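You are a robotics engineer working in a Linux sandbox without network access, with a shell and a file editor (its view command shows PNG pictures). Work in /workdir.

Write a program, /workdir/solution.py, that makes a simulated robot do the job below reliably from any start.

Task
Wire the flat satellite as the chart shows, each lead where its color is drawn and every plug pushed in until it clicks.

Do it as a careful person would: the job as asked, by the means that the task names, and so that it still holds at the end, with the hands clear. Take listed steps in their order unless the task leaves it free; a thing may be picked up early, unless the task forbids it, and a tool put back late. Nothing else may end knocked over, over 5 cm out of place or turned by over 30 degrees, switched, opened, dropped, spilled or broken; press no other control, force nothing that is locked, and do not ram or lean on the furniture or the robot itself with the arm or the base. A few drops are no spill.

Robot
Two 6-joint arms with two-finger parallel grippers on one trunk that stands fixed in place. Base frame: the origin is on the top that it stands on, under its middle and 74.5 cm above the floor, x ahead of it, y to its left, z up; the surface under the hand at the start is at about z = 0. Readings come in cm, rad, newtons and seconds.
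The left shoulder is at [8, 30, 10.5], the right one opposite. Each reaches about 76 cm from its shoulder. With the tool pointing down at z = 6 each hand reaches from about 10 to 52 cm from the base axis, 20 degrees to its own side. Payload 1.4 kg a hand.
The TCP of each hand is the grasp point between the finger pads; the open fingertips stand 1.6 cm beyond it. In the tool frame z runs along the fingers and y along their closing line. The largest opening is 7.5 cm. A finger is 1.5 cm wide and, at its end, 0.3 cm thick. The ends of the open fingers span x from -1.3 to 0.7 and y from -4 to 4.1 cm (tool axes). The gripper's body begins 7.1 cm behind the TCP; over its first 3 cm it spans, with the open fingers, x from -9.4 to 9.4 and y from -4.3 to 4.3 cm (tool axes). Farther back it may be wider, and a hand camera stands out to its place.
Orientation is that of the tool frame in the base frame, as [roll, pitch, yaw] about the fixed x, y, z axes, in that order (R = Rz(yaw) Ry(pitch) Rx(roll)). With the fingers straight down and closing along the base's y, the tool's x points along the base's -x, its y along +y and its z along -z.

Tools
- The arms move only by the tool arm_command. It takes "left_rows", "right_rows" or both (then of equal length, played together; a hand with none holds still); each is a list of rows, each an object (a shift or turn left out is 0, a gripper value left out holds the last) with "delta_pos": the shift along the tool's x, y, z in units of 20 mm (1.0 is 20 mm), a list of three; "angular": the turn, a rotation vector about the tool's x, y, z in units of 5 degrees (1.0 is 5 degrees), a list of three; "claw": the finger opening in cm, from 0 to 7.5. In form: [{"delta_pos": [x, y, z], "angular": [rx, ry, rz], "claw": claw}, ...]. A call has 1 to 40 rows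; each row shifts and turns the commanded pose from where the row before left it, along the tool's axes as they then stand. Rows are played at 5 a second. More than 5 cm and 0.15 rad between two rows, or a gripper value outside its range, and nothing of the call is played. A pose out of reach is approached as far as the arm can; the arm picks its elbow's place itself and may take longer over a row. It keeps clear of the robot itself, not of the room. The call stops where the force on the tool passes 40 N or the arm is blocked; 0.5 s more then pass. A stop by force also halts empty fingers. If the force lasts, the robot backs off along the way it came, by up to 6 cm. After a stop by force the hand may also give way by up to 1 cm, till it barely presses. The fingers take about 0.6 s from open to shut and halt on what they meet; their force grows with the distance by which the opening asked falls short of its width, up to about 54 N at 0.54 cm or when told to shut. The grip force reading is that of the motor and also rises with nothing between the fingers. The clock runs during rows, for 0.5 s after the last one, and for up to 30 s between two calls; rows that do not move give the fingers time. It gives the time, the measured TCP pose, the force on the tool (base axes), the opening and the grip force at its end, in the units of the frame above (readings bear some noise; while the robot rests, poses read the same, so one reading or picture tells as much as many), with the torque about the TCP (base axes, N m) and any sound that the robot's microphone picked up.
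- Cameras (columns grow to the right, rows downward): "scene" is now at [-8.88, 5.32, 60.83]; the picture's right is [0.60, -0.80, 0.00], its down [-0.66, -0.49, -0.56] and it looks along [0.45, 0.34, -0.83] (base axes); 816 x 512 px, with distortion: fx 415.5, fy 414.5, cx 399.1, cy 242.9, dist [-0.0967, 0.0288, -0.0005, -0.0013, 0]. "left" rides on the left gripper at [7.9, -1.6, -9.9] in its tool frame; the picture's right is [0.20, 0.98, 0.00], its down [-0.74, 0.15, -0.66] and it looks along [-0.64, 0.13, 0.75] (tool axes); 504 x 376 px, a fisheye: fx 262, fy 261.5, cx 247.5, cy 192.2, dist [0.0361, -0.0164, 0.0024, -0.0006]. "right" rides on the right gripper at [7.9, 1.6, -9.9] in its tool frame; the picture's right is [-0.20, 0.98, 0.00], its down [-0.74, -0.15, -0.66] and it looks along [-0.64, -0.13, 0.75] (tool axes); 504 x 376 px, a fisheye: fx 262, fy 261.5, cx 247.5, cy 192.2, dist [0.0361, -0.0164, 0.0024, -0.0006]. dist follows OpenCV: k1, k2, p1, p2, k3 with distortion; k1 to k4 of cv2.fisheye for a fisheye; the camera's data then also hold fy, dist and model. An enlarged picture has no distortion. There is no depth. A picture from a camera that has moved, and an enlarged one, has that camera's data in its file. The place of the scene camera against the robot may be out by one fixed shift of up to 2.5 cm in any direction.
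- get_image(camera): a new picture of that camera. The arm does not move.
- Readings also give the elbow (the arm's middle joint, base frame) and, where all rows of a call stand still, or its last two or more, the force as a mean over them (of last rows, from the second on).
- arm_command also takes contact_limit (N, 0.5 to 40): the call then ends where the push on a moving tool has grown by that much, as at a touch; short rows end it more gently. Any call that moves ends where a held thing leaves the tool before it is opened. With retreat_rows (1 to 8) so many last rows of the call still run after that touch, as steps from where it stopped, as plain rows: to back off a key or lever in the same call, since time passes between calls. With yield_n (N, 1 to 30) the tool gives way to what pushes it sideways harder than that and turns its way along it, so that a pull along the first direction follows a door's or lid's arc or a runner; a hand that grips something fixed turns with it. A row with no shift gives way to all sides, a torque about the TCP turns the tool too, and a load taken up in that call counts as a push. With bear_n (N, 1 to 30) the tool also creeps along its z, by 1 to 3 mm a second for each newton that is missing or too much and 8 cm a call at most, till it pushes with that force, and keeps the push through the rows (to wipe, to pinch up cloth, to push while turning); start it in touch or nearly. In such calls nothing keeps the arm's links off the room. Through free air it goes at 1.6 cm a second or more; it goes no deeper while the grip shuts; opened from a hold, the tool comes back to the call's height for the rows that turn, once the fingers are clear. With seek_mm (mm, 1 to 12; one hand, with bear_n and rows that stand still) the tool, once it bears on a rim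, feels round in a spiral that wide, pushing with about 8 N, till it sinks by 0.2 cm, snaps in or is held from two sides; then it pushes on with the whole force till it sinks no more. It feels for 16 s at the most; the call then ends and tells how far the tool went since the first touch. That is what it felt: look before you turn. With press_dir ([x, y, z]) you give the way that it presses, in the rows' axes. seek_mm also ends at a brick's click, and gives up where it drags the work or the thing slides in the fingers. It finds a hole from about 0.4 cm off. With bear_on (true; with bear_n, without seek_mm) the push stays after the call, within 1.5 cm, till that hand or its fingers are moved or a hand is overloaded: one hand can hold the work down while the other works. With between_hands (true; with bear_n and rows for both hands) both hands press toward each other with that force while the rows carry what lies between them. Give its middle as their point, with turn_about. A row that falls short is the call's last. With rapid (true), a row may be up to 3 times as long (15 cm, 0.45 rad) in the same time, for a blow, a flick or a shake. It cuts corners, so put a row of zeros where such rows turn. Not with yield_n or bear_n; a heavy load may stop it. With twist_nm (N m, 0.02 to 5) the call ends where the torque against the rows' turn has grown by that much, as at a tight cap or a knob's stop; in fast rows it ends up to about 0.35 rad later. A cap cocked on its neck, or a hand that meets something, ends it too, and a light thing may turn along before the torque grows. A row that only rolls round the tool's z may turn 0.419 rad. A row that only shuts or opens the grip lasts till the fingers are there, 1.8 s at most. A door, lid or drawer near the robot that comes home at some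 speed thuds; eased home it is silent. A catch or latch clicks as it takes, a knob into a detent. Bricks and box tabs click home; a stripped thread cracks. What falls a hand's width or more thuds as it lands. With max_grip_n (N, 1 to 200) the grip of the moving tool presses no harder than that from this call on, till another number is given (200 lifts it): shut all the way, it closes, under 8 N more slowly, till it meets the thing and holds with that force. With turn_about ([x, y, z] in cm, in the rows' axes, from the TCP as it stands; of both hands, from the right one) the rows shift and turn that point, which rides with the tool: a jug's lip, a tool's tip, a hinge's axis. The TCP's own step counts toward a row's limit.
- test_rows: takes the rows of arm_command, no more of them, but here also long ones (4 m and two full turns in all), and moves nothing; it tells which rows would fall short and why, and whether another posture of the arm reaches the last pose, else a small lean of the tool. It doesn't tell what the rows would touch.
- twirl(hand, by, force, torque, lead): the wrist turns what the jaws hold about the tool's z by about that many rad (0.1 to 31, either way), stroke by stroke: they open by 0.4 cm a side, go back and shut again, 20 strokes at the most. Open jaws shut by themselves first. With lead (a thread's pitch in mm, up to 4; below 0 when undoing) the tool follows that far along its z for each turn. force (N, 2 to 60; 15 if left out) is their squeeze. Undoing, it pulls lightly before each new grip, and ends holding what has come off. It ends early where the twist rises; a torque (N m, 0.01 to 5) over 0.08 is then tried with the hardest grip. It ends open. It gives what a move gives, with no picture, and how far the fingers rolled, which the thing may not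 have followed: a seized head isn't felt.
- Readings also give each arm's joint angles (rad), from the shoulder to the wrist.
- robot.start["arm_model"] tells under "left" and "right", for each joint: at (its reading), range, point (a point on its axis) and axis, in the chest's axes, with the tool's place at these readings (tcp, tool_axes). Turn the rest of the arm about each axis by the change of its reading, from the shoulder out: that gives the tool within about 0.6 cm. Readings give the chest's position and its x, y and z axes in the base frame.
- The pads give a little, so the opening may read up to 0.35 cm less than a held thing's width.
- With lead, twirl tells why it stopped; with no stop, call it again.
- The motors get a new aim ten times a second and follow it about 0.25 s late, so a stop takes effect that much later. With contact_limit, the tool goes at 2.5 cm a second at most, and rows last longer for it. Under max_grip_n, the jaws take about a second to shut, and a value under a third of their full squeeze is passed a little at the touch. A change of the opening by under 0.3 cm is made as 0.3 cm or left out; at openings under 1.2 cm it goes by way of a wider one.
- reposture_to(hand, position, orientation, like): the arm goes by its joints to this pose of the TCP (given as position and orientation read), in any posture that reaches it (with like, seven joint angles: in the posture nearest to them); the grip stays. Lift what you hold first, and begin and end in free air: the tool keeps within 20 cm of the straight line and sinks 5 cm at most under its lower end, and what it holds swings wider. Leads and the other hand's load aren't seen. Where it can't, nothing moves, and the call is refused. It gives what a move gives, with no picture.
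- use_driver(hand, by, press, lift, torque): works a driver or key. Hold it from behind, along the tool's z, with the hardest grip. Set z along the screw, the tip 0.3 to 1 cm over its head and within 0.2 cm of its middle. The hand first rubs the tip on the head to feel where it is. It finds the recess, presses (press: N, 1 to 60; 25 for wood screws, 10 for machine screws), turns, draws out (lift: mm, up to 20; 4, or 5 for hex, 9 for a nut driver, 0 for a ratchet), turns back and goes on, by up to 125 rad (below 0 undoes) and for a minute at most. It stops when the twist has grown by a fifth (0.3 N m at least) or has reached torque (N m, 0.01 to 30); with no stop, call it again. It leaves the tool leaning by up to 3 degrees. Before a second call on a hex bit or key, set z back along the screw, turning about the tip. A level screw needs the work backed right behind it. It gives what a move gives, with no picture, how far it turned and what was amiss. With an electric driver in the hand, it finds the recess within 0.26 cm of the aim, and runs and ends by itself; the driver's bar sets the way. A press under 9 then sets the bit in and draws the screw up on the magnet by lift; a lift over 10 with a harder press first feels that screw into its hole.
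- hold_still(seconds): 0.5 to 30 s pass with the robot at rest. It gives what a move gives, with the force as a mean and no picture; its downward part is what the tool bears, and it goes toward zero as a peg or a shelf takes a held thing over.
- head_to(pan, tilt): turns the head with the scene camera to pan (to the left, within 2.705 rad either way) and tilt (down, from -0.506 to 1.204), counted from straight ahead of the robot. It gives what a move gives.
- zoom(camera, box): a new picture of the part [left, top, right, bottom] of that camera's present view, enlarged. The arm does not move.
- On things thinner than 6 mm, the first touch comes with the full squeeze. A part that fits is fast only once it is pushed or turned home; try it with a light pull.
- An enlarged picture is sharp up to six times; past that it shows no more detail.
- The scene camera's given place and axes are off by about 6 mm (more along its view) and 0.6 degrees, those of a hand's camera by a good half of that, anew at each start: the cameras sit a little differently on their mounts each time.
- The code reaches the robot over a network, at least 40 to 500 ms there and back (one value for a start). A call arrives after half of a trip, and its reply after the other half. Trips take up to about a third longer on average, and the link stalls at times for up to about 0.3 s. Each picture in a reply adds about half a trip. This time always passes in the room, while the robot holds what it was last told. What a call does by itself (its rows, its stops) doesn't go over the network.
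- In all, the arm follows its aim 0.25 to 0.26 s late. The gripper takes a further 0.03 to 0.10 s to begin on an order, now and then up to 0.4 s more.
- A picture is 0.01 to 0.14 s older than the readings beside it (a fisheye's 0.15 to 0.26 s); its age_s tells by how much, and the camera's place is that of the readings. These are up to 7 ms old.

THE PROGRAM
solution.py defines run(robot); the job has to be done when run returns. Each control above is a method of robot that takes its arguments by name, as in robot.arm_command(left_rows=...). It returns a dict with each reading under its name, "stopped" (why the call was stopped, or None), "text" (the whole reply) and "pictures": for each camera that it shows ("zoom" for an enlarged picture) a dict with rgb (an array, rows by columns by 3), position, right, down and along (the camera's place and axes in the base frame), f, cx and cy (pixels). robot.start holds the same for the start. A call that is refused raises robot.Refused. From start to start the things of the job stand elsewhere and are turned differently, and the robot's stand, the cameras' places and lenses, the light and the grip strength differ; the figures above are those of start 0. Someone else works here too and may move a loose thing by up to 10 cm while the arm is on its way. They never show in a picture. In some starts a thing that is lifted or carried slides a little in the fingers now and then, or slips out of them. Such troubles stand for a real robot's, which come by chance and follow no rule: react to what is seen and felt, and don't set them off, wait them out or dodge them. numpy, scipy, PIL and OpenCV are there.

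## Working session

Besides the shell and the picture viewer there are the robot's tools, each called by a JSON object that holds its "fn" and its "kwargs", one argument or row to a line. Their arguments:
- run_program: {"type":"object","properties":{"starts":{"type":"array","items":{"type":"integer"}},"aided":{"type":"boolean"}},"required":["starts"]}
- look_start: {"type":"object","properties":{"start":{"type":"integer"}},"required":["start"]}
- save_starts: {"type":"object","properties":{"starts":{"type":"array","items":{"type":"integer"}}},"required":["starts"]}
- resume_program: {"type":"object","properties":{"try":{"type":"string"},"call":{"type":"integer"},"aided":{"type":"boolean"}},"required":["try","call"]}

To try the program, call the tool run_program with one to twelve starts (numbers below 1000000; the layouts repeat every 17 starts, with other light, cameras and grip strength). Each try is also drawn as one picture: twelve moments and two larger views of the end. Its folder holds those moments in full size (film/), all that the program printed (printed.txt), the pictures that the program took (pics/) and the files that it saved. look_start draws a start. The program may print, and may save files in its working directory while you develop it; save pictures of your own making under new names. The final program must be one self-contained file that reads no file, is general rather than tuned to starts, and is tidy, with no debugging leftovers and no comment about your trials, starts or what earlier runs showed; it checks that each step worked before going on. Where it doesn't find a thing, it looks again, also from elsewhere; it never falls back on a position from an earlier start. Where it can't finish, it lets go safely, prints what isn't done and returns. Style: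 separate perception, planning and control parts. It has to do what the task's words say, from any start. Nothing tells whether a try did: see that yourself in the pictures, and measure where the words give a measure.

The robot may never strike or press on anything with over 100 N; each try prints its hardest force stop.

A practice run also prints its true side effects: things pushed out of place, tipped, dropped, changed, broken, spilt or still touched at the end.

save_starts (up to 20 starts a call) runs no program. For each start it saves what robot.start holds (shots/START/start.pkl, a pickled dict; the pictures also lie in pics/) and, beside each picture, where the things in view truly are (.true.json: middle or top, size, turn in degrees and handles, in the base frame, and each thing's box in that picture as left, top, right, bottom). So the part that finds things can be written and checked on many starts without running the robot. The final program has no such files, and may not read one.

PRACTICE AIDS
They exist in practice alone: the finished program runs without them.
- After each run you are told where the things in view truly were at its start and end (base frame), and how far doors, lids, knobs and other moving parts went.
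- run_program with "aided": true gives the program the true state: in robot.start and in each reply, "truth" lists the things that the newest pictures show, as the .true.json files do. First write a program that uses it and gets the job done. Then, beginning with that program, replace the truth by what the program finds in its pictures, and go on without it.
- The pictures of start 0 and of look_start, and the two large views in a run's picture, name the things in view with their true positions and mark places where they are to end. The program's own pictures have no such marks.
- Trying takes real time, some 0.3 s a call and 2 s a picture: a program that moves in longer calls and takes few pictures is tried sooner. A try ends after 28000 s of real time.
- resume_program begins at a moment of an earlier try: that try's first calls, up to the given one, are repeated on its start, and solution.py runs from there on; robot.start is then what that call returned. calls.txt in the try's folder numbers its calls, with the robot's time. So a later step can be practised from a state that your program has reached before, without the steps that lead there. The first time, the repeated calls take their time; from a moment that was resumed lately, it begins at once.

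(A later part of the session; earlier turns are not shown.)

{"fn": "run_program", "kwargs": {
  "starts": [0,1,2,4,5,7,9,10,11,14],
  "aided": true
}}

```text
start 0: the program ran to its end; ended at 1868 s after 897 calls; force stops 1, the hardest at 42 N; side effects: none; picture: runs/022_start0/film.png
truly, at the start (base frame, cm): red lead middle [23.2, 46.8, 0.5]; red plug middle [13.0, 46.2, 0.7], turned -74.0 degrees; red plug middle [14.3, 42.3, 0.7], turned -75.0 degrees; orange lead middle [25.8, 48.6, 0.4]; orange plug middle [17.7, 55.0, 0.8], turned -115.0 degrees; orange plug middle [16.3, 51.0, 0.8], turned -119.0 degrees; yellow lead middle [16.1, 63.6, 0.3]; yellow plug middle [6.8, 59.7, 0.8], turned -55.0 degrees; yellow plug middle [9.2, 56.2, 0.8], turned -55.0 degrees; blue lead middle [34.5, -13.8, 0.3]; blue plug middle [24.5, -12.9, 0.8], turned -83.0 degrees; blue plug middle [24.9, -17.0, 0.8], turned -83.0 degrees; green lead middle [24.6, -6.9, 0.3]; green plug middle [14.4, -6.7, 0.8], turned -79.0 degrees; green plug middle [15.2, -10.8, 0.8], turned -79.0 degrees; wiring chart middle [50.8, 19.3, 13.3], turned -91.0 degrees
truly, at the end (base frame, cm): red lead middle [29.0, 16.7, 2.9]; red plug middle [29.2, 26.8, 1.6], turned -145.0 degrees; red plug middle [27.6, 25.6, 1.3], turned 178.0 degrees; orange lead middle [30.6, 22.6, 5.5]; orange plug middle [35.0, 30.0, 4.9], turned -139.0 degrees; orange plug middle [23.5, 24.5, 5.0], turned -70.0 degrees; yellow lead middle [40.4, 19.9, 9.0]; yellow plug middle [35.0, 15.3, 4.9], turned -160.0 degrees; yellow plug middle [35.0, 25.0, 4.9], turned -83.0 degrees; blue lead middle [28.2, 10.3, 6.7]; blue plug middle [35.0, 9.7, 4.9], turned -94.0 degrees; blue plug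 middle [23.4, 19.4, 4.9], turned -41.0 degrees; green lead middle [28.9, 10.0, 9.7]; green plug middle [23.4, 6.0, 4.9], turned -136.0 degrees; green plug middle [23.4, 14.5, 4.9], turned -40.0 degrees
With the blue lead: the fingers missed the plug.
With the orange lead: the plug does not turn upright in this grip.
With the red lead: the left arm stopped in row 3 (left hand): the force on the tool passed its limit at 42 N (
With the red lead: the red plug is not where it was seen.
With the red lead: the red plug is not where it was seen.
With the red lead: the red plug is not where it was seen.
With the red lead: the red plug is not where it was seen.
With the red lead: the red plug is not where it was seen.
With the red lead: the red plug is not where it was seen.
With the red lead: the red plug is not where it was seen.
With the red lead: the red plug is not where it was seen.
With the red lead: the red plug is not where it was seen.
With the red lead: the red plug is not where it was seen.
With the red lead: the red plug is not where it was seen.
With the red lead: the red plug is not where it was seen.
With the red lead: the red plug is not where it was seen.
With the red lead: the red plug is not where it was seen.
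With the red lead: the red plug is not where it was seen.
With the red lead: the red plug is not where it was seen.
With the red lead: the red plug is not where it was seen.
Not done: still open: POWER BAT (red), BATTERY OUT (red).
END seated 8 real 3055

start 1: the program ran to its end; ended at 920 s after 595 calls; force stops 1, the hardest at 40 N; side effects: none; picture: runs/022_start1/film.png
truly, at the start (base frame, cm): red lead middle [23.8, 35.5, 0.6]; red plug middle [14.6, 34.1, 0.8], turned -69.0 degrees; red plug middle [16.1, 30.2, 0.8], turned -69.0 degrees; orange lead middle [44.0, 49.2, 0.3]; orange plug middle [35.5, 54.6, 0.8], turned -110.0 degrees; orange plug middle [34.1, 50.6, 0.8], turned -110.0 degrees; yellow lead middle [36.7, 65.8, 0.3]; yellow plug middle [27.3, 69.4, 0.8], turned -99.0 degrees; yellow plug middle [26.7, 65.2, 0.8], turned -99.0 degrees; blue lead middle [47.1, -11.6, 0.3]; blue plug middle [37.5, -14.6, 0.8], turned -61.0 degrees; blue plug middle [39.6, -18.3, 0.8], turned -61.0 degrees; green lead middle [30.2, -10.0, 0.3]; green plug middle [23.3, -2.6, 0.8], turned -125.0 degrees; green plug middle [20.9, -6.1, 0.8], turned -125.0 degrees
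truly, at the end (base frame, cm): red lead middle [41.8, 29.7, 11.1]; red plug middle [45.0, 35.0, 4.9], turned -176.0 degrees; red plug middle [33.4, 33.5, 4.9], turned -115.0 degrees; orange lead middle [40.3, 31.3, 6.4]; orange plug middle [33.4, 24.5, 4.9], turned -145.0 degrees; orange plug middle [45.0, 30.0, 4.9], turned -82.0 degrees; yellow lead middle [49.8, 18.9, 6.7]; yellow plug middle [45.0, 15.3, 4.9], turned -133.0 degrees; yellow plug middle [45.0, 25.0, 4.9], turned -83.0 degrees; blue lead middle [42.9, 17.2, 11.2]; blue plug middle [33.4, 19.5, 4.9], turned -71.0 degrees; blue plug middle [45.0, 9.7, 4.9], turned -61.0 degrees; green lead middle [37.9, 11.2, 7.4]; green plug middle [33.4, 14.5, 4.9], turned 108.0 degrees; green plug middle [33.4, 6.0, 4.9], turned -126.0 degrees
With the yellow lead: the fingers missed the plug.
With the blue lead: the plug does not turn upright in this grip.
With the green lead: the plug does not turn upright in this grip.
With the red lead: the left arm stopped in row 1 (left hand): the force on the tool passed its limit at 40 N (
All leads are plugged in.
END seated 10 real 1871

start 2: the program ran to its end; ended at 964 s after 542 calls; force stops 0; side effects: none; picture: runs/022_start2/film.png
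truly, at the start (base frame, cm): red lead middle [26.0, 38.9, 0.5]; red plug middle [16.9, 35.3, 0.8], turned -64.0 degrees; red plug middle [18.8, 31.5, 0.8], turned -64.0 degrees; orange lead middle [28.3, 42.7, 0.6]; orange plug middle [20.8, 49.3, 0.8], turned -123.0 degrees; orange plug middle [18.5, 45.8, 0.8], turned -123.0 degrees; yellow lead middle [48.4, 75.8, 0.3]; yellow plug middle [39.4, 71.2, 0.8], turned -51.0 degrees; yellow plug middle [42.0, 68.0, 0.8], turned -51.0 degrees; blue lead middle [24.9, -16.5, 0.3]; blue plug middle [16.6, -10.8, 0.8], turned -113.0 degrees; blue plug middle [15.0, -14.6, 0.8], turned -113.0 degrees; green lead middle [29.4, -0.1, 0.5]; green plug middle [21.1, 6.2, 0.8], turned -109.0 degrees; green plug middle [19.8, 2.2, 0.8], turned -109.0 degrees; heater collar middle [35.5, 103.0, 1.4], turned -90.0 degrees
truly, at the end (base frame, cm): red lead middle [41.4, 30.1, 11.5]; red plug middle [45.0, 35.0, 4.9], turned -151.0 degrees; red plug middle [33.4, 33.5, 4.9], turned -96.0 degrees; orange lead middle [42.8, 23.4, 10.2]; orange plug middle [45.0, 30.0, 4.9], turned -110.0 degrees; orange plug middle [33.4, 24.5, 4.9], turned -83.0 degrees; yellow lead middle [50.0, 19.0, 8.0]; yellow plug middle [45.0, 25.0, 4.9], turned -82.0 degrees; yellow plug middle [45.0, 15.3, 4.9], turned 47.0 degrees; blue lead middle [43.2, 17.5, 10.0]; blue plug middle [33.4, 19.5, 4.9], turned -94.0 degrees; blue plug middle [45.0, 9.7, 4.9], turned -66.0 degrees; green lead middle [38.4, 10.4, 8.2]; green plug middle [33.4, 14.5, 4.9], turned -158.0 degrees; green plug middle [33.4, 6.0, 4.9], turned -104.0 degrees
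With the yellow lead: a pose is out of reach.
All leads are plugged in.
END seated 10 real 1863

start 4: the program ran to its end; ended at 1612 s after 1075 calls; force stops 0; side effects: none; picture: runs/022_start4/film.png
truly, at the start (base frame, cm): red lead middle [31.8, 51.3, 0.3]; red plug middle [21.9, 49.1, 0.8], turned -64.0 degrees; red plug middle [23.9, 44.7, 0.8], turned -62.0 degrees; orange lead middle [21.4, 48.0, 0.3]; orange plug middle [11.3, 47.2, 0.8], turned -73.0 degrees; orange plug middle [12.5, 43.1, 0.8], turned -73.0 degrees; yellow lead middle [17.3, 65.6, 0.3]; yellow plug middle [7.6, 68.6, 0.8], turned -95.0 degrees; yellow plug middle [7.2, 64.5, 0.8], turned -95.0 degrees; blue lead middle [13.9, -9.7, 0.3]; blue plug middle [3.8, -9.7, 0.8], turned -78.0 degrees; blue plug middle [4.7, -13.8, 0.8], turned -78.0 degrees; green lead middle [24.9, -7.5, 0.4]; green plug middle [15.2, -4.5, 0.8], turned -95.0 degrees; green plug middle [14.8, -8.7, 0.8], turned -95.0 degrees; wiring chart middle [46.3, 23.6, 13.3], turned -85.0 degrees
truly, at the end (base frame, cm): red lead middle [25.4, 30.0, 11.5]; red plug middle [18.4, 33.5, 4.9], turned -145.0 degrees; red plug middle [30.0, 35.0, 4.9], turned -91.0 degrees; orange lead middle [20.7, 33.9, 5.7]; orange plug middle [18.4, 24.5, 4.9], turned -61.0 degrees; yellow lead middle [31.7, 15.6, 7.3]; yellow plug middle [30.0, 25.0, 4.9], turned -87.0 degrees; yellow plug middle [30.0, 15.3, 4.9], turned 18.0 degrees; blue lead middle [24.1, 12.0, 8.0]; blue plug middle [30.0, 9.7, 4.9], turned -107.0 degrees; blue plug middle [18.4, 19.5, 4.9], turned 43.0 degrees; green lead middle [23.5, 13.2, 7.1]; green plug middle [18.4, 14.5, 4.9], turned 17.0 degrees; green plug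 middle [18.4, 6.0, 4.9], turned 12.0 degrees
With the yellow lead: the left arm stopped in row 4 (left hand): the held thing left the tool; the commanded p
With the blue lead: the left arm stopped in row 14 (left hand): the arm was blocked (arm near the robot's body
With the blue lead: the plug does not turn upright in this grip.
With the orange lead: the orange plug is not where it was seen.
With the orange lead: no orange plug was found where it can be taken.
With the orange lead: no orange plug was found where it can be taken.
With the orange lead: the orange plug is not where it was seen.
With the orange lead: no orange plug was found where it can be taken.
With the orange lead: no orange plug was found where it can be taken.
With the green lead: the fingers missed the plug.
With the orange lead: no orange plug was found where it can be taken.
With the orange lead: no orange plug was found where it can be taken.
With the orange lead: no orange plug was found where it can be taken.
With the orange lead: no orange plug was found where it can be taken.
With the orange lead: no orange plug was found where it can be taken.
With the orange lead: the orange plug is not where it was seen.
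With the orange lead: no orange plug was found where it can be taken.
With the orange lead: no orange plug was found where it can be taken.
With the orange lead: no orange plug was found where it can be taken.
With the orange lead: no orange plug was found where it can be taken.
With the orange lead: no orange plug was found where it can be taken.
With the orange lead: no orange plug was found where it can be taken.
Not done: still open: POWER A (orange).
END seated 9 real 2904

start 5: the program ran to its end; ended at 1006 s after 596 calls; force stops 1, the hardest at 40 N; side effects: none; picture: runs/022_start5/film.png
truly, at the start (base frame, cm): red lead middle [23.2, 36.9, 0.7]; red plug middle [17.6, 37.4, 0.8], turned -130.0 degrees; red plug middle [14.9, 34.2, 0.8], turned -130.0 degrees; orange lead middle [44.3, 54.7, 0.3]; orange plug middle [34.2, 54.8, 0.8], turned -78.0 degrees; orange plug middle [35.1, 50.7, 0.8], turned -78.0 degrees; yellow lead middle [35.8, 72.9, 0.3]; yellow plug middle [26.5, 68.8, 0.8], turned -54.0 degrees; yellow plug middle [29.0, 65.4, 0.8], turned -54.0 degrees; blue lead middle [45.5, -18.0, 0.3]; blue plug middle [36.0, -14.6, 0.8], turned -97.0 degrees; blue plug middle [35.5, -18.8, 0.8], turned -97.0 degrees; green lead middle [35.1, -10.1, 0.3]; green plug middle [27.2, -4.0, 0.8], turned -120.0 degrees; green plug middle [25.1, -7.6, 0.8], turned -120.0 degrees
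truly, at the end (base frame, cm): red lead middle [40.1, 30.2, 9.2]; red plug middle [33.5, 33.5, 4.9], turned -96.0 degrees; red plug middle [45.0, 35.0, 4.9], turned -84.0 degrees; orange lead middle [39.5, 29.8, 10.1]; orange plug middle [45.0, 30.0, 4.9], turned -73.0 degrees; orange plug middle [33.4, 24.5, 4.9], turned -164.0 degrees; yellow lead middle [48.8, 17.7, 6.1]; yellow plug middle [45.0, 15.3, 4.9], turned -138.0 degrees; yellow plug middle [45.0, 25.0, 4.9], turned -83.0 degrees; blue lead middle [40.2, 11.7, 12.8]; blue plug middle [33.4, 19.4, 4.9], turned -94.0 degrees; blue plug middle [45.0, 9.7, 4.9], turned -74.0 degrees; green lead middle [38.6, 9.7, 10.3]; green plug middle [33.4, 6.0, 4.9], turned -127.0 degrees; green plug middle [33.4, 14.5, 4.9], turned -72.0 degrees
With the yellow lead: the plug does not turn upright in this grip.
With the blue lead: the plug does not turn upright in this grip.
With the orange lead: the plug does not turn upright in this grip.
With the orange lead: the plug does not turn upright in this grip.
With the orange lead: the plug does not turn upright in this grip.
With the orange lead: the plug does not turn upright in this grip.
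With the red lead: the left arm stopped in row 1 (left hand): the force on the tool passed its limit at 40 N (
With the red lead: the left arm fell short.
All leads are plugged in.
END seated 10 real 1939

start 7: the program ran to its end; ended at 1944 s after 863 calls; force stops 0; side effects: none; picture: runs/022_start7/film.png
truly, at the start (base frame, cm): red lead middle [34.4, 48.2, 0.3]; red plug middle [24.3, 47.3, 0.8], turned -72.0 degrees; red plug middle [25.6, 43.4, 0.8], turned -73.0 degrees; orange lead middle [19.8, 48.0, 0.3]; orange plug middle [10.8, 52.7, 0.8], turned -105.0 degrees; orange plug middle [9.7, 48.7, 0.8], turned -105.0 degrees; yellow lead middle [15.7, 64.3, 0.3]; yellow plug middle [5.6, 62.9, 0.8], turned -70.0 degrees; yellow plug middle [7.1, 59.0, 0.8], turned -70.0 degrees; blue lead middle [21.0, -6.0, 0.3]; blue plug middle [11.0, -4.6, 0.8], turned -86.0 degrees; blue plug middle [11.3, -8.8, 0.8], turned -86.0 degrees; green lead middle [15.5, 3.4, 0.5]; green plug middle [7.2, 8.9, 0.8], turned -80.0 degrees; green plug middle [7.9, 4.8, 0.8], turned -80.0 degrees; wiring chart middle [52.6, 19.9, 13.3], turned -88.0 degrees
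truly, at the end (base frame, cm): red lead middle [29.3, 38.6, 4.1]; red plug middle [28.0, 30.2, 2.7], turned 139.0 degrees; red plug middle [23.5, 33.6, 4.9], turned 97.0 degrees; orange lead middle [30.5, 29.1, 5.5]; orange plug middle [35.0, 30.0, 4.9], turned -149.0 degrees; orange plug middle [23.4, 24.5, 4.9], turned -69.0 degrees; yellow lead middle [37.0, 16.0, 7.4]; yellow plug middle [35.0, 25.0, 4.9], turned -82.0 degrees; yellow plug middle [35.0, 15.3, 4.9], turned 40.0 degrees; blue lead middle [33.5, 16.8, 9.5]; blue plug middle [23.4, 19.5, 4.9], turned -122.0 degrees; blue plug middle [35.1, 9.7, 4.9], turned -61.0 degrees; green lead middle [27.6, 11.0, 10.1]; green plug middle [23.4, 6.0, 4.9], turned -116.0 degrees; green plug middle [23.4, 14.5, 4.9], turned -99.0 degrees; wiring chart middle [52.6, 19.9, 13.3], turned -88.0 degrees
With the red lead: no red plug was found where it can be taken.
With the red lead: no red plug was found where it can be taken.
With the red lead: the red plug is not where it was seen.
With the red lead: the red plug is not where it was seen.
With the red lead: no red plug was found where it can be taken.
With the red lead: no red plug was found where it can be taken.
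With the red lead: the red plug is not where it was seen.
With the red lead: the red plug is not where it was seen.
With the red lead: no red plug was found where it can be taken.
With the red lead: no red plug was found where it can be taken.
With the red lead: no red plug was found where it can be taken.
With the red lead: no red plug was found where it can be taken.
With the red lead: no red plug was found where it can be taken.
With the red lead: no red plug was found where it can be taken.
With the red lead: no red plug was found where it can be taken.
With the red lead: no red plug was found where it can be taken.
END seated 9 real 3072

start 9: the program ran to its end; ended at 1448 s after 796 calls; force stops 1, the hardest at 40 N; side effects: none; picture: runs/022_start9/film.png
truly, at the start (base frame, cm): red lead middle [32.6, 49.6, 0.5]; red plug middle [22.5, 48.8, 0.8], turned -74.0 degrees; red plug middle [23.7, 44.7, 0.7], turned -73.0 degrees; orange lead middle [23.8, 50.0, 0.3]; orange plug middle [13.7, 51.3, 0.8], turned -85.0 degrees; orange plug middle [14.1, 47.1, 0.8], turned -85.0 degrees; yellow lead middle [23.3, 59.6, 0.3]; yellow plug middle [13.2, 59.7, 0.8], turned -79.0 degrees; yellow plug middle [14.1, 55.6, 0.8], turned -79.0 degrees; blue lead middle [31.6, -23.0, 0.3]; blue plug middle [23.1, -17.5, 0.8], turned -111.0 degrees; blue plug middle [21.6, -21.4, 0.8], turned -111.0 degrees; green lead middle [19.4, -0.6, 0.3]; green plug middle [9.1, -0.1, 0.8], turned -55.0 degrees; green plug middle [11.5, -3.5, 0.8], turned -55.0 degrees; wiring chart middle [50.5, 20.2, 13.3], turned -90.0 degrees
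truly, at the end (base frame, cm): red lead middle [27.9, 30.6, 5.0]; red plug middle [23.4, 33.5, 4.9], turned -32.0 degrees; red plug middle [39.9, 34.4, 1.4], turned -137.0 degrees; orange lead middle [29.6, 28.6, 5.9]; orange plug middle [23.4, 24.5, 4.9], turned -72.0 degrees; orange plug middle [35.0, 30.0, 4.9], turned 2.0 degrees; yellow lead middle [37.0, 16.0, 7.4]; yellow plug middle [35.0, 15.3, 4.9], turned -162.0 degrees; yellow plug middle [35.0, 25.0, 4.9], turned -83.0 degrees; blue lead middle [27.2, 11.9, 8.3]; blue plug middle [35.0, 9.7, 5.0], turned -85.0 degrees; blue plug middle [23.4, 19.4, 5.3], turned -36.0 degrees; green lead middle [27.6, 10.4, 10.6]; green plug middle [23.3, 6.0, 5.0], turned -113.0 degrees; green plug middle [23.4, 14.5, 4.9], turned 6.0 degrees
With the orange lead: the left arm stopped in row 2 (left hand): the force on the tool passed its limit at 40 
With the red lead: the plug does not turn upright in this grip.
With the red lead: the lids are not plain to see.
With the red lead: the red plug is not where it was seen.
With the red lead: no red plug was found where it can be taken.
With the red lead: the red plug is not where it was seen.
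With the red lead: no red plug was found where it can be taken.
With the red lead: the red plug is not where it was seen.
With the red lead: the red plug is not where it was seen.
With the red lead: the red plug is not where it was seen.
With the red lead: the red plug is not where it was seen.
With the red lead: the red plug is not where it was seen.
With the red lead: the red plug is not where it was seen.
With the red lead: no red plug was found where it can be taken.
With the red lead: no red plug was found where it can be taken.
With the red lead: the red plug is not where it was seen.
With the red lead: no red plug was found where it can be taken.
With the red lead: the red plug is not where it was seen.
With the red lead: the red plug is not where it was seen.
Not done: still open: POWER BAT (red).
END seated 9 real 2660

start 10: the program ran to its end; ended at 931 s after 561 calls; force stops 0; side effects: none; picture: runs/022_start10/film.png
truly, at the start (base frame, cm): red lead middle [24.6, 39.5, 0.3]; orange lead middle [26.0, 54.5, 0.3]; orange plug middle [15.9, 55.3, 0.8], turned -83.0 degrees; orange plug middle [16.5, 51.1, 0.8], turned -83.0 degrees; yellow lead middle [40.9, 67.2, 0.3]; yellow plug middle [31.6, 71.1, 0.8], turned -100.0 degrees; yellow plug middle [30.8, 67.0, 0.8], turned -100.0 degrees; blue lead middle [48.2, -21.1, 0.3]; blue plug middle [40.5, -14.6, 0.8], turned -118.0 degrees; blue plug middle [38.5, -18.3, 0.8], turned -118.0 degrees; green lead middle [31.7, -7.2, 0.3]; green plug middle [24.0, -0.7, 0.8], turned -118.0 degrees; green plug middle [22.0, -4.4, 0.8], turned -118.0 degrees; wiring chart middle [61.5, 19.7, 13.3], turned -94.0 degrees
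truly, at the end (base frame, cm): red lead middle [40.1, 30.8, 7.4]; red plug middle [33.4, 33.5, 4.9], turned -75.0 degrees; red plug middle [45.0, 34.9, 4.9], turned -154.0 degrees; orange lead middle [42.4, 22.7, 9.4]; orange plug middle [45.0, 30.0, 4.9], turned -133.0 degrees; orange plug middle [33.4, 24.5, 4.9], turned -98.0 degrees; yellow lead middle [47.9, 17.1, 5.5]; yellow plug middle [45.0, 15.3, 4.9], turned -137.0 degrees; yellow plug middle [45.0, 25.0, 4.9], turned -82.0 degrees; blue lead middle [43.3, 16.6, 10.6]; blue plug middle [33.4, 19.5, 4.9], turned -94.0 degrees; blue plug middle [45.0, 9.7, 4.9], turned -88.0 degrees; green lead middle [38.5, 10.3, 8.8]; green plug middle [33.4, 14.5, 4.9], turned 180.0 degrees; green plug middle [33.4, 6.0, 4.9], turned -127.0 degrees
With the green lead: the plug does not turn upright in this grip.
With the red lead: the plug is not plain to see in the fingers.
All leads are plugged in.
END seated 10 real 1954

start 11: the program ran to its end; ended at 829 s after 517 calls; force stops 0; side effects: none; picture: runs/022_start11/film.png
truly, at the start (base frame, cm): red lead middle [25.5, 38.9, 0.7]; red plug middle [17.5, 40.2, 0.8], turned -116.0 degrees; red plug middle [15.6, 36.4, 0.8], turned -116.0 degrees; orange lead middle [44.9, 52.1, 0.3]; orange plug middle [37.1, 58.6, 0.8], turned -118.0 degrees; orange plug middle [35.2, 54.9, 0.8], turned -118.0 degrees; yellow lead middle [33.7, 61.7, 0.3]; yellow plug middle [24.9, 64.5, 0.8], turned -112.0 degrees; yellow plug middle [23.4, 60.6, 0.8], turned -112.0 degrees; blue lead middle [19.9, -16.4, 0.3]; blue plug middle [12.0, -10.1, 0.8], turned -117.0 degrees; blue plug middle [10.1, -13.8, 0.8], turned -117.0 degrees; green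 lead middle [28.5, -3.0, 0.3]; green plug middle [18.3, -4.6, 0.8], turned -63.0 degrees; green plug middle [20.2, -8.4, 0.8], turned -63.0 degrees; heater collar middle [30.5, 103.0, 1.4], turned -90.0 degrees
truly, at the end (base frame, cm): red lead middle [37.6, 34.1, 7.2]; red plug middle [40.0, 35.0, 4.9], turned 141.0 degrees; red plug middle [28.4, 33.5, 4.9], turned -77.0 degrees; orange lead middle [34.7, 31.1, 6.2]; orange plug middle [28.5, 24.5, 4.9], turned 180.0 degrees; orange plug middle [40.0, 30.0, 4.9], turned -77.0 degrees; yellow lead middle [42.4, 16.1, 6.6]; yellow plug middle [40.0, 15.3, 4.9], turned -96.0 degrees; yellow plug middle [40.0, 25.0, 4.9], turned -83.0 degrees; blue lead middle [38.3, 17.3, 9.7]; blue plug middle [28.4, 19.5, 4.9], turned -121.0 degrees; blue plug middle [40.0, 9.7, 4.9], turned -44.0 degrees; green lead middle [33.4, 9.9, 6.4]; green plug middle [28.4, 14.5, 4.9], turned -84.0 degrees; green plug middle [28.4, 6.0, 4.9], turned -132.0 degrees
With the red lead: the plug does not turn upright in this grip.
All leads are plugged in.
END seated 10 real 1740

start 14: the program ran to its end; ended at 901 s after 552 calls; force stops 0; side effects: none; picture: runs/022_start14/film.png
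truly, at the start (base frame, cm): red lead middle [36.2, 45.8, 0.3]; red plug middle [26.3, 47.2, 0.8], turned -86.0 degrees; red plug middle [26.6, 43.0, 0.8], turned -86.0 degrees; orange lead middle [20.0, 44.7, 0.4]; orange plug middle [13.6, 43.7, 0.8], turned -113.0 degrees; orange plug middle [12.0, 39.8, 0.8], turned -113.0 degrees; yellow lead middle [18.4, 51.9, 0.3]; yellow plug middle [8.3, 52.5, 0.8], turned -81.0 degrees; yellow plug middle [9.0, 48.4, 0.8], turned -81.0 degrees; blue lead middle [33.4, -24.0, 0.3]; blue plug middle [24.8, -18.8, 0.8], turned -110.0 degrees; blue plug middle [23.4, -22.7, 0.8], turned -110.0 degrees; green lead middle [18.6, -1.4, 0.5]; green plug middle [11.1, 5.6, 0.8], turned -118.0 degrees; green plug middle [9.1, 1.9, 0.8], turned -118.0 degrees; heater collar middle [25.5, 103.0, 1.4], turned -90.0 degrees
truly, at the end (base frame, cm): red lead middle [31.0, 38.6, 9.0]; red plug middle [35.0, 35.0, 4.9], turned -177.0 degrees; red plug middle [23.4, 33.5, 4.9], turned -66.0 degrees; orange lead middle [30.5, 23.3, 11.7]; orange plug middle [23.4, 24.4, 4.9], turned -73.0 degrees; orange plug middle [35.0, 30.0, 4.9], turned 92.0 degrees; yellow lead middle [36.0, 16.0, 8.0]; yellow plug middle [35.0, 15.3, 4.9], turned -138.0 degrees; yellow plug middle [35.0, 25.0, 4.9], turned -82.0 degrees; blue lead middle [23.4, 8.1, 4.7]; blue plug middle [31.3, 4.1, 1.6], turned 175.0 degrees; blue plug middle [23.4, 19.4, 5.2], turned -40.0 degrees; green lead middle [28.6, 10.0, 8.7]; green plug middle [23.4, 14.5, 4.9], turned 175.0 degrees; green plug middle [23.4, 6.0, 4.9], turned -116.0 degrees
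With the orange lead: the left arm fell short.
With the orange lead: the plug does not turn upright in this grip.
With the green lead: the plug does not turn upright in this grip.
All leads are plugged in.
END seated 10 real 1851
```

```bash
cd /workdir; python3 dev/pushstats.py '022_*'; grep -v "  push \| aim \| sight \|offsets\| tip err" runs/022_start14/log.txt | sed -n '28,200p' | cut -c1-200
```

```text
0 97 entered 89 snap 80 aims 1.8453608247422681
1 17 entered 8 snap 8 aims 1.7647058823529411
2 9 entered 7 snap 5 aims 1.6666666666666667
3 4 entered 2 snap 2 aims 1.25
115s #73 yaw RADIO POWER -15.0
120s #76 held [0.19 0.05 2.  ] th 23.3 [1.   0.35 1.  ] w 1.34 at [34.73 15.67  8.4 ] tilt 1 TRUE [34.7, 15.6, 8.5] yaw -228 tilt 1
123s #79 held [0.25 0.04 1.88] th 21.9 [1.   0.25 1.  ] w 1.34 at [34.66 15.4   7.08] tilt 1 TRUE [34.7, 15.4, 7.1] yaw -229 tilt 2
126s #80 before push  TRUE [34.9, 15.3, 6.6] yaw -229 tilt 1
The yellow plug clicked into RADIO POWER.
146s #89 ========= blue ['RADIO LINK', 'COMPUTER LINK'] real 318
152s #93 head sees blue [ 22.97 -22.39   0.45] yaw 160 s0.64 TRUE [23.4, -22.7, 0.8] yaw -200 tilt 90; [ 24.35 -18.4    0.5 ] yaw 160 s0.63 TRUE [24.8, -18.8, 0.8] yaw -200 tilt 90; 
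152s #93 grasp left (True, 0.15, 0, -0.18, 0) [ 24.35 -18.4    0.5 ]
160s #95 hand sees blue [ 24.94 -19.26   0.74] yaw 161 s0.55 TRUE [24.8, -18.8, 0.8] yaw -200 tilt 90; [ 23.42 -23.37   0.9 ] yaw 161 s0.52 TRUE [23.4, -22.7, 0.8] yaw -200 tilt 90; 
161s #97 refine [ 24.64 -18.96   1.41] d [-0.3   0.29  0.68] yaw 160 rise 2 [0.98 0.34 0.95]  TRUE [24.8, -18.8, 0.8] yaw -200 tilt 90
167s #101 down err [-0.04  0.02  0.43] held [0.91 0.12 1.34] th 100 F [3.9, -5.6, 7.5]
171s #103 wall (-3.0, -17.0, -1.5707963267948966)
175s #105 held [ 1.08 -0.05  1.2 ] th 99.9 [0.99 0.57 0.4 ] w 1.34 at [19.93 -0.69  6.86] tilt 65 TRUE [20.2, -0.5, 6.6] yaw -264 tilt 65
191s #116 held [ 0.51 -0.04  2.07] th 30.8 [1.   0.43 1.  ] w 1.34 at [20.    0.84  7.93] tilt 14 TRUE [20.4, 1.0, 7.7] yaw -259 tilt 14
191s #116 yaw RADIO LINK -10.0
195s #119 held [0.55 0.05 2.14] th 31.8 [1.   0.39 0.86] w 1.34 at [34.54  9.5   7.87] tilt 2 TRUE [34.4, 9.4, 7.8] yaw -180 tilt 1
198s #122 held [0.53 0.04 2.16] th 32.3 [0.98 0.29 1.  ] w 1.34 at [34.9   9.72  7.05] tilt 1 TRUE [34.9, 9.8, 7.0] yaw -179 tilt 1
201s #123 before push  TRUE [34.8, 9.7, 6.4] yaw -179 tilt 2
211s #130 held [0.46 0.03 2.26] th 32.7 [1.   0.23 1.  ] w 1.34 at [34.71  9.63  5.9 ] tilt 1 TRUE [34.6, 9.7, 5.9] yaw -179 tilt 2
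211s #130 felt [ 0.66 -0.02  1.94]
211s #130 missed  TRUE [34.6, 9.7, 5.9] yaw -179 tilt 2
219s #134 before push  TRUE [35.1, 9.7, 6.4] yaw -179 tilt 2
The blue plug clicked into RADIO LINK.
235s #143 ========= blue ['COMPUTER LINK'] real 505
238s #145 hand sees blue [32.19 -4.37  0.77] yaw -142 s0.57 TRUE [32.4, -4.0, 0.9] yaw -122 tilt 82; 
238s #145 grasp left (True, 0, 0, 0, 0) [32.19 -4.37  0.77]
243s #147 hand sees blue [32.19 -3.82  0.86] yaw -134 s0.54 TRUE [32.4, -4.0, 0.9] yaw -122 tilt 82; 
245s #149 refine [32.24 -3.73  0.98] d [0.05 0.1  0.12] yaw -135 rise -5 [0.93 0.18 1.  ]  TRUE [32.4, -4.0, 0.9] yaw -122 tilt 82
248s #151 down err [ 0.21 -0.09  0.24] held [0.93 0.24 1.13] th 85 F [1.2, -1.7, 1.2]
252s #153 wall (-3.0, -17.0, -1.5707963267948966)
258s #155 held [ 1.06 -0.04  0.94] th 83.7 [0.97 0.42 1.  ] w 1.34 at [20.07 -0.61  7.34] tilt 56 TRUE [20.5, -0.4, 7.1] yaw -227 tilt 56
274s #166 held [ 0.56 -0.07  1.53] th 34.6 [0.97 0.48 1.  ] w 1.34 at [19.89  0.9   8.04] tilt 17 TRUE [20.3, 1.0, 7.8] yaw -218 tilt 19
289s #177 held [ 0.5  -0.04  1.57] th 32.7 [0.97 0.47 1.  ] w 1.34 at [20.04  0.9   7.96] tilt 15 TRUE [20.4, 1.0, 7.7] yaw -218 tilt 16
305s #188 held [ 0.38 -0.05  1.66] th 27.9 [0.97 0.48 1.  ] w 1.34 at [20.02  0.76  8.07] tilt 10 TRUE [20.4, 0.9, 7.8] yaw -217 tilt 11
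305s #188 yaw COMPUTER LINK -5.0
310s #191 held [ 0.36 -0.02  1.71] th 29.1 [1.  0.5 1. ] w 1.34 at [23.05 19.38  8.14] tilt 2 TRUE [23.0, 19.2, 8.2] yaw -132 tilt 1
312s #194 held [0.39 0.02 1.69] th 29.6 [1.  0.3 1. ] w 1.34 at [23.25 19.48  7.07] tilt 1 TRUE [23.3, 19.4, 7.2] yaw -131 tilt 1
316s #195 before push  TRUE [23.2, 19.4, 6.3] yaw -131 tilt 2
The blue plug clicked into COMPUTER LINK.
332s #205 ========= orange ['POWER A', 'COMPUTER POWER'] real 707
335s #207 hand sees orange [11.68 40.19  0.77] yaw 157 s0.51 TRUE [12.0, 39.8, 0.8] yaw -203 tilt 90; [13.33 44.08  0.69] yaw 156 s0.48 TRUE [13.6, 43.7, 0.8] yaw -204 tilt 90; [18.78 43.    0.8 ] yaw
335s #207 grasp left (True, -0.2, 0, 0, 0) [11.68 40.19  0.77]
340s #209 hand sees orange [11.49 40.06  0.41] yaw 157 s0.58 TRUE [12.0, 39.8, 0.8] yaw -203 tilt 90; [13.15 43.96  0.43] yaw 157 s0.56 TRUE [13.6, 43.7, 0.8] yaw -204 tilt 90; 
   #210 ["left hand out of reach, approached as far as the arm can: row 1 (row 1: the arm would meet the robot's body; short by 1.2 cm and 0.0 rad)"]
With the orange lead: the left arm fell short.
343s #211 ========= orange ['POWER A', 'COMPUTER POWER'] real 723
347s #213 hand sees orange [11.64 40.25  0.63] yaw 157 s0.54 TRUE [12.0, 39.8, 0.8] yaw -203 tilt 90; [13.26 44.09  0.68] yaw 158 s0.47 TRUE [13.6, 43.7, 0.8] yaw -204 tilt 90; [18.77 43.05  0.65] yaw
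347s #213 grasp left (True, -0.2, 0, 0, 0) [13.26 44.09  0.68]
352s #215 hand sees orange [11.44 39.97  0.43] yaw 157 s0.60 TRUE [12.0, 39.8, 0.8] yaw -203 tilt 90; [13.14 43.9   0.32] yaw 156 s0.52 TRUE [13.6, 43.7, 0.8] yaw -204 tilt 90; 
354s #217 refine [13.19 43.96  0.48] d [0.05 0.06 0.15] yaw 156 rise 0 [0.98 0.34 0.92]  TRUE [13.6, 43.7, 0.8] yaw -204 tilt 90
359s #220 down err [ 0.08 -0.06  0.29] held [0.85 0.03 1.41] th 79 F [3.9, -7.1, 23.9]
362s #222 wall (-3.0, 18.2, 1.5707963267948966)
368s #224 held [0.85 0.06 1.52] th 83.6 [1.   0.49 0.88] w 1.34 at [20.18 40.91  6.9 ] tilt 63 TRUE [20.6, 40.3, 7.2] yaw -87 tilt 60
381s #233 held [0.08 0.03 2.16] th 19.1 [1.   0.51 1.  ] w 1.34 at [20.04 39.64  8.12] tilt 2 TRUE [20.4, 39.1, 8.3] yaw -79 tilt 1
381s #233 yaw COMPUTER POWER 5.0
385s #236 held [0.36 0.   1.81] th 18.2 [1.   0.42 1.  ] w 1.34 at [22.76 24.5   8.4 ] tilt 1 TRUE [23.1, 24.4, 8.4] yaw -163 tilt 1
388s #239 held [0.3  0.01 1.97] th 19.7 [1.   0.39 1.  ] w 1.34 at [23.19 24.43  6.88] tilt 2 TRUE [23.4, 24.3, 7.0] yaw -164 tilt 0
391s #240 before push  TRUE [23.4, 24.5, 6.2] yaw -164 tilt 1
The orange plug clicked into COMPUTER POWER.
405s #249 ========= orange ['POWER A'] real 851
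408s #251 hand sees orange [15.14 38.01  0.89] yaw -161 s0.47 TRUE [15.6, 37.6, 0.9] yaw 14 tilt 84; 
408s #251 grasp left (True, -0.2, 0, -0.35, -0.55) [15.14 38.01  0.89]
412s #253 hand sees orange [15.07 37.65  0.97] yaw -163 s0.59 TRUE [15.6, 37.6, 0.9] yaw 14 tilt 84; [30.94 23.22  4.19] yaw 139 s0.19 TRUE [23.4, 24.5, 4.9] yaw -163 tilt 1; 
414s #255 refine [15.11 37.68  0.93] d [ 0.04  0.03 -0.04] yaw -162 rise 0 [1.   0.24 1.  ]  TRUE [15.6, 37.6, 0.9] yaw 14 tilt 84
417s #257 down err [0.05 0.35 0.25] held [ 0.82 -0.52  1.87] th 79 F [2.0, 6.7, 10.6]
421s #259 wall (-3.0, -17.0, -1.5707963267948966)
427s #261 held [ 1.16 -0.07  1.64] th 80.6 [0.95 0.27 0.8 ] w 1.34 at [23.17  3.67  7.07] tilt 67 TRUE [23.7, 4.0, 6.9] yaw -102 tilt 66
   heard pop
442s #271 held [ 1.14 -0.06  1.1 ] th 103.9 [0.95 0.49 0.44] w 1.34 at [20.09  3.69  8.57] tilt 91 TRUE [20.5, 3.8, 8.4] yaw -89 tilt 91
With the orange lead: the plug does not turn upright in this grip.
444s #273 lay [18.82 46.24  2.28]
456s #278 ========= orange ['POWER A'] real 970
458s #280 hand sees orange [20.73 41.02  0.88] yaw -137 s0.43 TRUE [21.1, 40.8, 0.8] yaw 44 tilt 90; 
458s #280 grasp left (True, -0.2, 0, 0, 0) [20.73 41.02  0.88]
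461s #282 hand sees orange [20.62 40.79  0.92] yaw -136 s0.48 TRUE [21.1, 40.8, 0.8] yaw 44 tilt 90; [33.93 28.92  4.38] yaw -109 s0.13 TRUE [23.4, 24.5, 4.9] yaw -163 tilt 1; 
463s #284 refine [20.62 40.84  0.85] d [-0.    0.05 -0.07] yaw -136 rise 6 [1.   0.29 0.99]  TRUE [21.1, 40.8, 0.8] yaw 44 tilt 90
466s #286 down err [0.16 0.13 0.21] held [1.   0.02 1.22] th 85 F [2.0, 2.9, 8.5]
470s #288 wall (-3.0, 18.2, 1.5707963267948966)
473s #290 held [0.45 0.05 1.66] th 66.1 [1.   0.26 1.  ] w 1.34 at [20.18 41.6   6.91] tilt 39 TRUE [20.5, 40.7, 7.2] yaw -260 tilt 45
488s #300 held [-0.4   0.04  2.19] th 17.9 [1.   0.49 1.  ] w 1.36 at [20.09 39.88  8.04] tilt 1 TRUE [20.5, 39.3, 8.2] yaw -253 tilt 1
488s #300 yaw POWER A -15.0
492s #303 held [-0.35  0.03  2.21] th 18.9 [1.   0.39 1.  ] w 1.36 at [34.72 30.16  8.48] tilt 1 TRUE [34.6, 30.1, 8.7] yaw 4 tilt 1
496s #306 held [-0.32  0.01  2.1 ] th 18.6 [1.   0.35 1.  ] w 1.36 at [34.71 29.92  7.05] tilt 0 TRUE [34.7, 29.9, 7.2] yaw 3 tilt 2
499s #307 before push  TRUE [34.8, 30.0, 6.4] yaw 3 tilt 1
The orange plug clicked into POWER A.
513s #316 ========= green ['COMPUTER SUN', 'SENSOR OUT'] real 1103
516s #318 hand sees green [8.62 1.33 0.41] yaw 151 s0.44 TRUE [9.1, 1.9, 0.8] yaw -208 tilt 90; [10.73  5.05  0.25] yaw 152 s0.43 TRUE [11.1, 5.6, 0.8] yaw -208 tilt 90; 
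516s #318 grasp left (True, -0.2, 0, 0, 0) [8.62 1.33 0.41]
520s #320 hand sees green [8.82 1.99 0.49] yaw 151 s0.60 TRUE [9.1, 1.9, 0.8] yaw -208 tilt 90; [10.85  5.82  0.48] yaw 152 s0.59 TRUE [11.1, 5.6, 0.8] yaw -208 tilt 90; 
522s #322 refine [8.85 2.   0.81] d [0.03 0.01 0.31] yaw 151 rise -0 [0.94 0.32 0.76]  TRUE [9.1, 1.9, 0.8] yaw -208 tilt 90
529s #327 down err [ 0.13 -0.41  0.45] held [1.05 0.34 1.58] th 79 F [2.9, -4.2, 11.2]
532s #329 wall (-3.0, -17.0, -1.5707963267948966)
536s #331 held [ 1.34 -0.02  1.45] th 82.9 [0.94 0.42 1.  ] w 1.34 at [19.49 -0.66  7.2 ] tilt 62 TRUE [19.7, -0.6, 6.9] yaw 90 tilt 60
552s #342 held [0.71 0.01 2.21] th 29.0 [0.97 0.44 1.  ] w 1.34 at [19.95  0.66  8.01] tilt 12 TRUE [20.3, 0.9, 7.8] yaw -262 tilt 12
552s #342 yaw SENSOR OUT -35.0
555s #345 held [0.79 0.03 2.14] th 28.8 [0.98 0.21 1.  ] w 1.34 at [22.68  5.93  8.14] tilt 1 TRUE [22.7, 5.9, 8.0] yaw -208 tilt 1
558s #348 held [0.81 0.02 2.08] th 28.7 [1.   0.13 0.88] w 1.34 at [23.09  5.89  7.38] tilt 1 TRUE [23.3, 6.0, 7.3] yaw -207 tilt 1
561s #349 before push  TRUE [23.2, 6.0, 6.3] yaw -207 tilt 1
The green plug clicked into SENSOR OUT.
577s #358 ========= green ['COMPUTER SUN'] real 1224
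579s #360 hand sees green [15.72  1.49  0.73] yaw 169 s0.43 TRUE [16.2, 2.1, 1.1] yaw -208 tilt 71; 
579s #360 grasp left (True, -0.2, -0.17, 0, 0.55) [15.72  1.49  0.73]
583s #362 hand sees green [15.81  2.28  0.98] yaw 179 s0.55 TRUE [16.2, 2.1, 1.1] yaw -208 tilt 71; 
588s #364 hand sees green [15.71  2.35  1.34] yaw -178 s0.42 TRUE [16.2, 2.1, 1.1] yaw -208 tilt 71; 
590s #366 refine [15.89  2.48  1.28] d [ 0.18  0.14 -0.06] yaw -180 rise -15 [0.91 0.45 0.63]  TRUE [16.2, 2.1, 1.1] yaw -208 tilt 71
597s #371 down err [ 0.04 -0.66  1.04] held [0.93 0.48 2.13] th 81 F [-0.4, -7.9, 16.0]
601s #373 wall (-3.0, -17.0, -1.5707963267948966)
606s #375 held [0.98 0.02 2.31] th 81.3 [0.95 0.39 0.6 ] w 1.25 at [19.61 -0.92  6.95] tilt 57 TRUE [19.9, -0.8, 6.7] yaw 3 tilt 54
With the green lead: the plug does not turn upright in this grip.
608s #377 lay [12.4   2.34  3.07]
617s #382 ========= green ['COMPUTER SUN'] real 1292
619s #384 hand sees green [12.75  2.58  0.22] yaw 156 s0.41 TRUE [13.2, 3.2, 0.8] yaw -202 tilt 90; 
619s #384 grasp left (True, -0.2, -0.17, 0, 0) [12.75  2.58  0.22]
622s #386 hand sees green [12.81  3.39  0.47] yaw 158 s0.58 TRUE [13.2, 3.2, 0.8] yaw -202 tilt 90; 
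625s #388 refine [12.86  3.2   0.71] d [ 0.05 -0.19  0.24] yaw 157 rise 1 [1.   0.24 0.74]  TRUE [13.2, 3.2, 0.8] yaw -202 tilt 90
629s #391 down err [-0.   -0.16  0.38] held [0.91 0.17 1.21] th 91 F [2.0, -1.9, 14.1]
633s #393 wall (-3.0, -17.0, -1.5707963267948966)
637s #395 held [ 1.03 -0.11  1.16] th 91.6 [1.   0.47 0.  ] w 1.34 at [19.7  -0.76  7.33] tilt 57 TRUE [20.0, -0.5, 7.1] yaw 25 tilt 58
654s #406 held [ 0.38 -0.04  2.01] th 30.7 [0.95 0.49 1.  ] w 1.34 at [20.    0.8   8.06] tilt 13 TRUE [20.4, 1.1, 7.9] yaw 9 tilt 13
654s #406 yaw COMPUTER SUN -15.0
658s #409 held [0.49 0.04 1.94] th 30.7 [1.  0.3 1. ] w 1.34 at [22.73 14.46  8.17] tilt 1 TRUE [22.7, 14.3, 8.2] yaw 83 tilt 1
661s #412 held [0.5  0.04 1.96] th 30.8 [1.   0.31 1.  ] w 1.34 at [23.13 14.39  7.22] tilt 1 TRUE [23.2, 14.4, 7.3] yaw 84 tilt 1
666s #414 before push  TRUE [23.3, 14.4, 6.5] yaw 84 tilt 1
The green plug clicked into COMPUTER SUN.
684s #424 ========= red ['POWER BAT', 'BATTERY OUT'] real 1433
686s #426 hand sees red [26.48 43.82  0.2 ] yaw -177 s0.48 TRUE [26.6, 43.3, 0.8] yaw -178 tilt 90; [26.13 47.74  0.25] yaw -175 s0.42 TRUE [26.3, 47.2, 0.8] yaw -176 tilt 90; 
686s #426 grasp left (True, -0.2, 0, 0, 0) [26.48 43.82  0.2 ]
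690s #428 hand sees red [25.86 47.49  0.39] yaw -175 s0.62 TRUE [26.3, 47.2, 0.8] yaw -176 tilt 90; [26.2  43.53  0.27] yaw -178 s0.59 TRUE [26.6, 43.3, 0.8] yaw -178 tilt 90; 
692s #430 refine [26.25 43.58  0.34] d [0.05 0.04 0.07] yaw -178 rise 1 [0.91 0.22 0.76]  TRUE [26.6, 43.3, 0.8] yaw -178 tilt 90
696s #433 down err [0.24 0.09 0.5 ] held [ 0.98 -0.1   1.62] th 80 F [5.9, 1.6, 17.5]
700s #435 wall (-3.0, 18.2, 1.5707963267948966)
705s #437 held [1.09 0.05 1.43] th 85.0 [0.79 0.48 1.  ] w 1.34 at [20.07 40.78  7.24] tilt 63 TRUE [20.5, 40.3, 7.4] yaw -95 tilt 58
717s #446 held [0.31 0.05 2.19] th 17.9 [1.  0.5 1. ] w 1.34 at [20.07 39.71  8.11] tilt 0 TRUE [20.5, 39.1, 8.3] yaw -101 tilt 0
717s #446 yaw BATTERY OUT 35.0
721s #449 held [0.4  0.02 2.18] th 18.9 [1.   0.39 1.  ] w 1.34 at [23.07 33.56  8.35] tilt 1 TRUE [23.1, 33.2, 8.6] yaw -155 tilt 1
724s #452 held [0.6  0.04 1.78] th 16.0 [1.  0.5 0.8] w 1.34 at [22.88 33.4   7.28] tilt 3 TRUE [23.2, 33.2, 7.2] yaw -156 tilt 1
727s #453 before push  TRUE [23.5, 33.6, 6.1] yaw -156 tilt 1
735s #460 held [ 0.62 -0.01  1.72] th 15.7 [1.   0.28 0.74] w 1.34 at [23.1  33.68  5.52] tilt 0 TRUE [23.5, 33.5, 5.4] yaw -156 tilt 2
735s #460 felt [ 0.85 -0.06  1.36]
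735s #460 missed  TRUE [23.5, 33.5, 5.4] yaw -156 tilt 2
742s #464 before push  TRUE [23.7, 33.9, 5.9] yaw -156 tilt 2
750s #471 held [0.56 0.01 1.81] th 16.6 [1.   0.53 1.  ] w 1.34 at [23.45 34.    5.88] tilt 1 TRUE [23.7, 33.8, 5.9] yaw -156 tilt 1
750s #471 felt [0.47 0.04 1.96]
750s #471 missed  TRUE [23.7, 33.8, 5.9] yaw -156 tilt 1
757s #475 before push  TRUE [23.3, 33.5, 6.2] yaw -156 tilt 1
The red plug clicked into BATTERY OUT.
772s #485 ========= red ['POWER BAT'] real 1620
774s #487 hand sees red [32.22 40.39  0.42] yaw -15 s0.27 TRUE [32.4, 40.0, 1.0] yaw -148 tilt 77; 
774s #487 grasp left (True, -0.2, -0.33, 0, 0) [32.22 40.39  0.42]
779s #489 hand sees red [32.62 40.11  0.76] yaw 11 s0.58 TRUE [33.0, 40.0, 0.8] yaw 14 tilt 89; 
787s #491 hand sees red [32.74 39.91  0.72] yaw -1 s0.56 TRUE [33.1, 39.8, 0.7] yaw 0 tilt 90; 
794s #493 hand sees red [33.   40.34  0.9 ] yaw 11 s0.56 TRUE [33.3, 40.1, 0.8] yaw 10 tilt 90; 
801s #495 hand sees red [33.06 40.03  0.58] yaw 7 s0.46 TRUE [33.3, 39.9, 0.7] yaw 8 tilt 90; 
803s #497 refine [32.81 39.94  0.87] d [-0.25 -0.09  0.29] yaw 7 rise -3 [0.96 0.17 0.8 ]  TRUE [33.3, 39.9, 0.7] yaw 8 tilt 90
807s #500 down err [0.25 0.29 0.56] held [ 0.16 -0.27  1.36] th -86 F [3.6, 1.3, 17.2]
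811s #503 lay [30.5  45.53  2.31]
827s #509 hand sees red [30.8  44.77  0.32] yaw -13 s0.46 TRUE [31.0, 44.3, 0.8] yaw -12 tilt 90; 
827s #509 grasp left (True, -0.2, -0.17, 0, 0) [30.8  44.77  0.32]
833s #511 hand sees red [30.59 44.56  0.42] yaw -12 s0.52 TRUE [31.0, 44.3, 0.8] yaw -12 tilt 90; 
835s #513 refine [30.63 44.43  0.54] d [ 0.05 -0.14  0.12] yaw -12 rise 2 [1.   0.37 1.  ]  TRUE [31.0, 44.3, 0.8] yaw -12 tilt 90
840s #516 down err [-0.23  0.07  0.37] held [ 0.96 -0.19  1.48] th 80 F [-10.0, 1.0, 20.4]
844s #518 wall (-3.0, 18.2, 1.5707963267948966)
848s #520 held [ 0.92 -0.01  1.83] th 64.5 [0.79 0.18 0.38] w 1.36 at [20.19 41.24  6.91] tilt 42 TRUE [20.6, 40.5, 7.2] yaw -114 tilt 57
862s #530 held [0.5  0.05 2.4 ] th 14.0 [0.72 0.3  0.  ] w 1.34 at [19.94 39.67  7.95] tilt 4 TRUE [20.3, 39.2, 8.3] yaw -148 tilt 5
862s #530 yaw POWER BAT -30.0
867s #533 held [ 0.52 -0.01  2.22] th 22.9 [1.   0.42 1.  ] w 1.34 at [34.56 35.28  8.7 ] tilt 9 TRUE [34.6, 35.3, 8.9] yaw -266 tilt 8
871s #536 held [0.52 0.03 2.31] th 24.0 [1.   0.31 0.92] w 1.34 at [34.74 35.04  6.99] tilt 1 TRUE [34.7, 35.1, 7.2] yaw -267 tilt 1
879s #539 before push  TRUE [34.8, 35.0, 6.3] yaw -267 tilt 2
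The red plug clicked into POWER BAT.
901s #552 inspect POWER B ring 0.41 plug 0.41
901s #552 inspect RADIO POWER ring 0.32 plug 0.53
901s #552 inspect RADIO LINK ring 0.57 plug -0.24
901s #552 inspect COMPUTER LINK ring 0.53 plug 0.45
```

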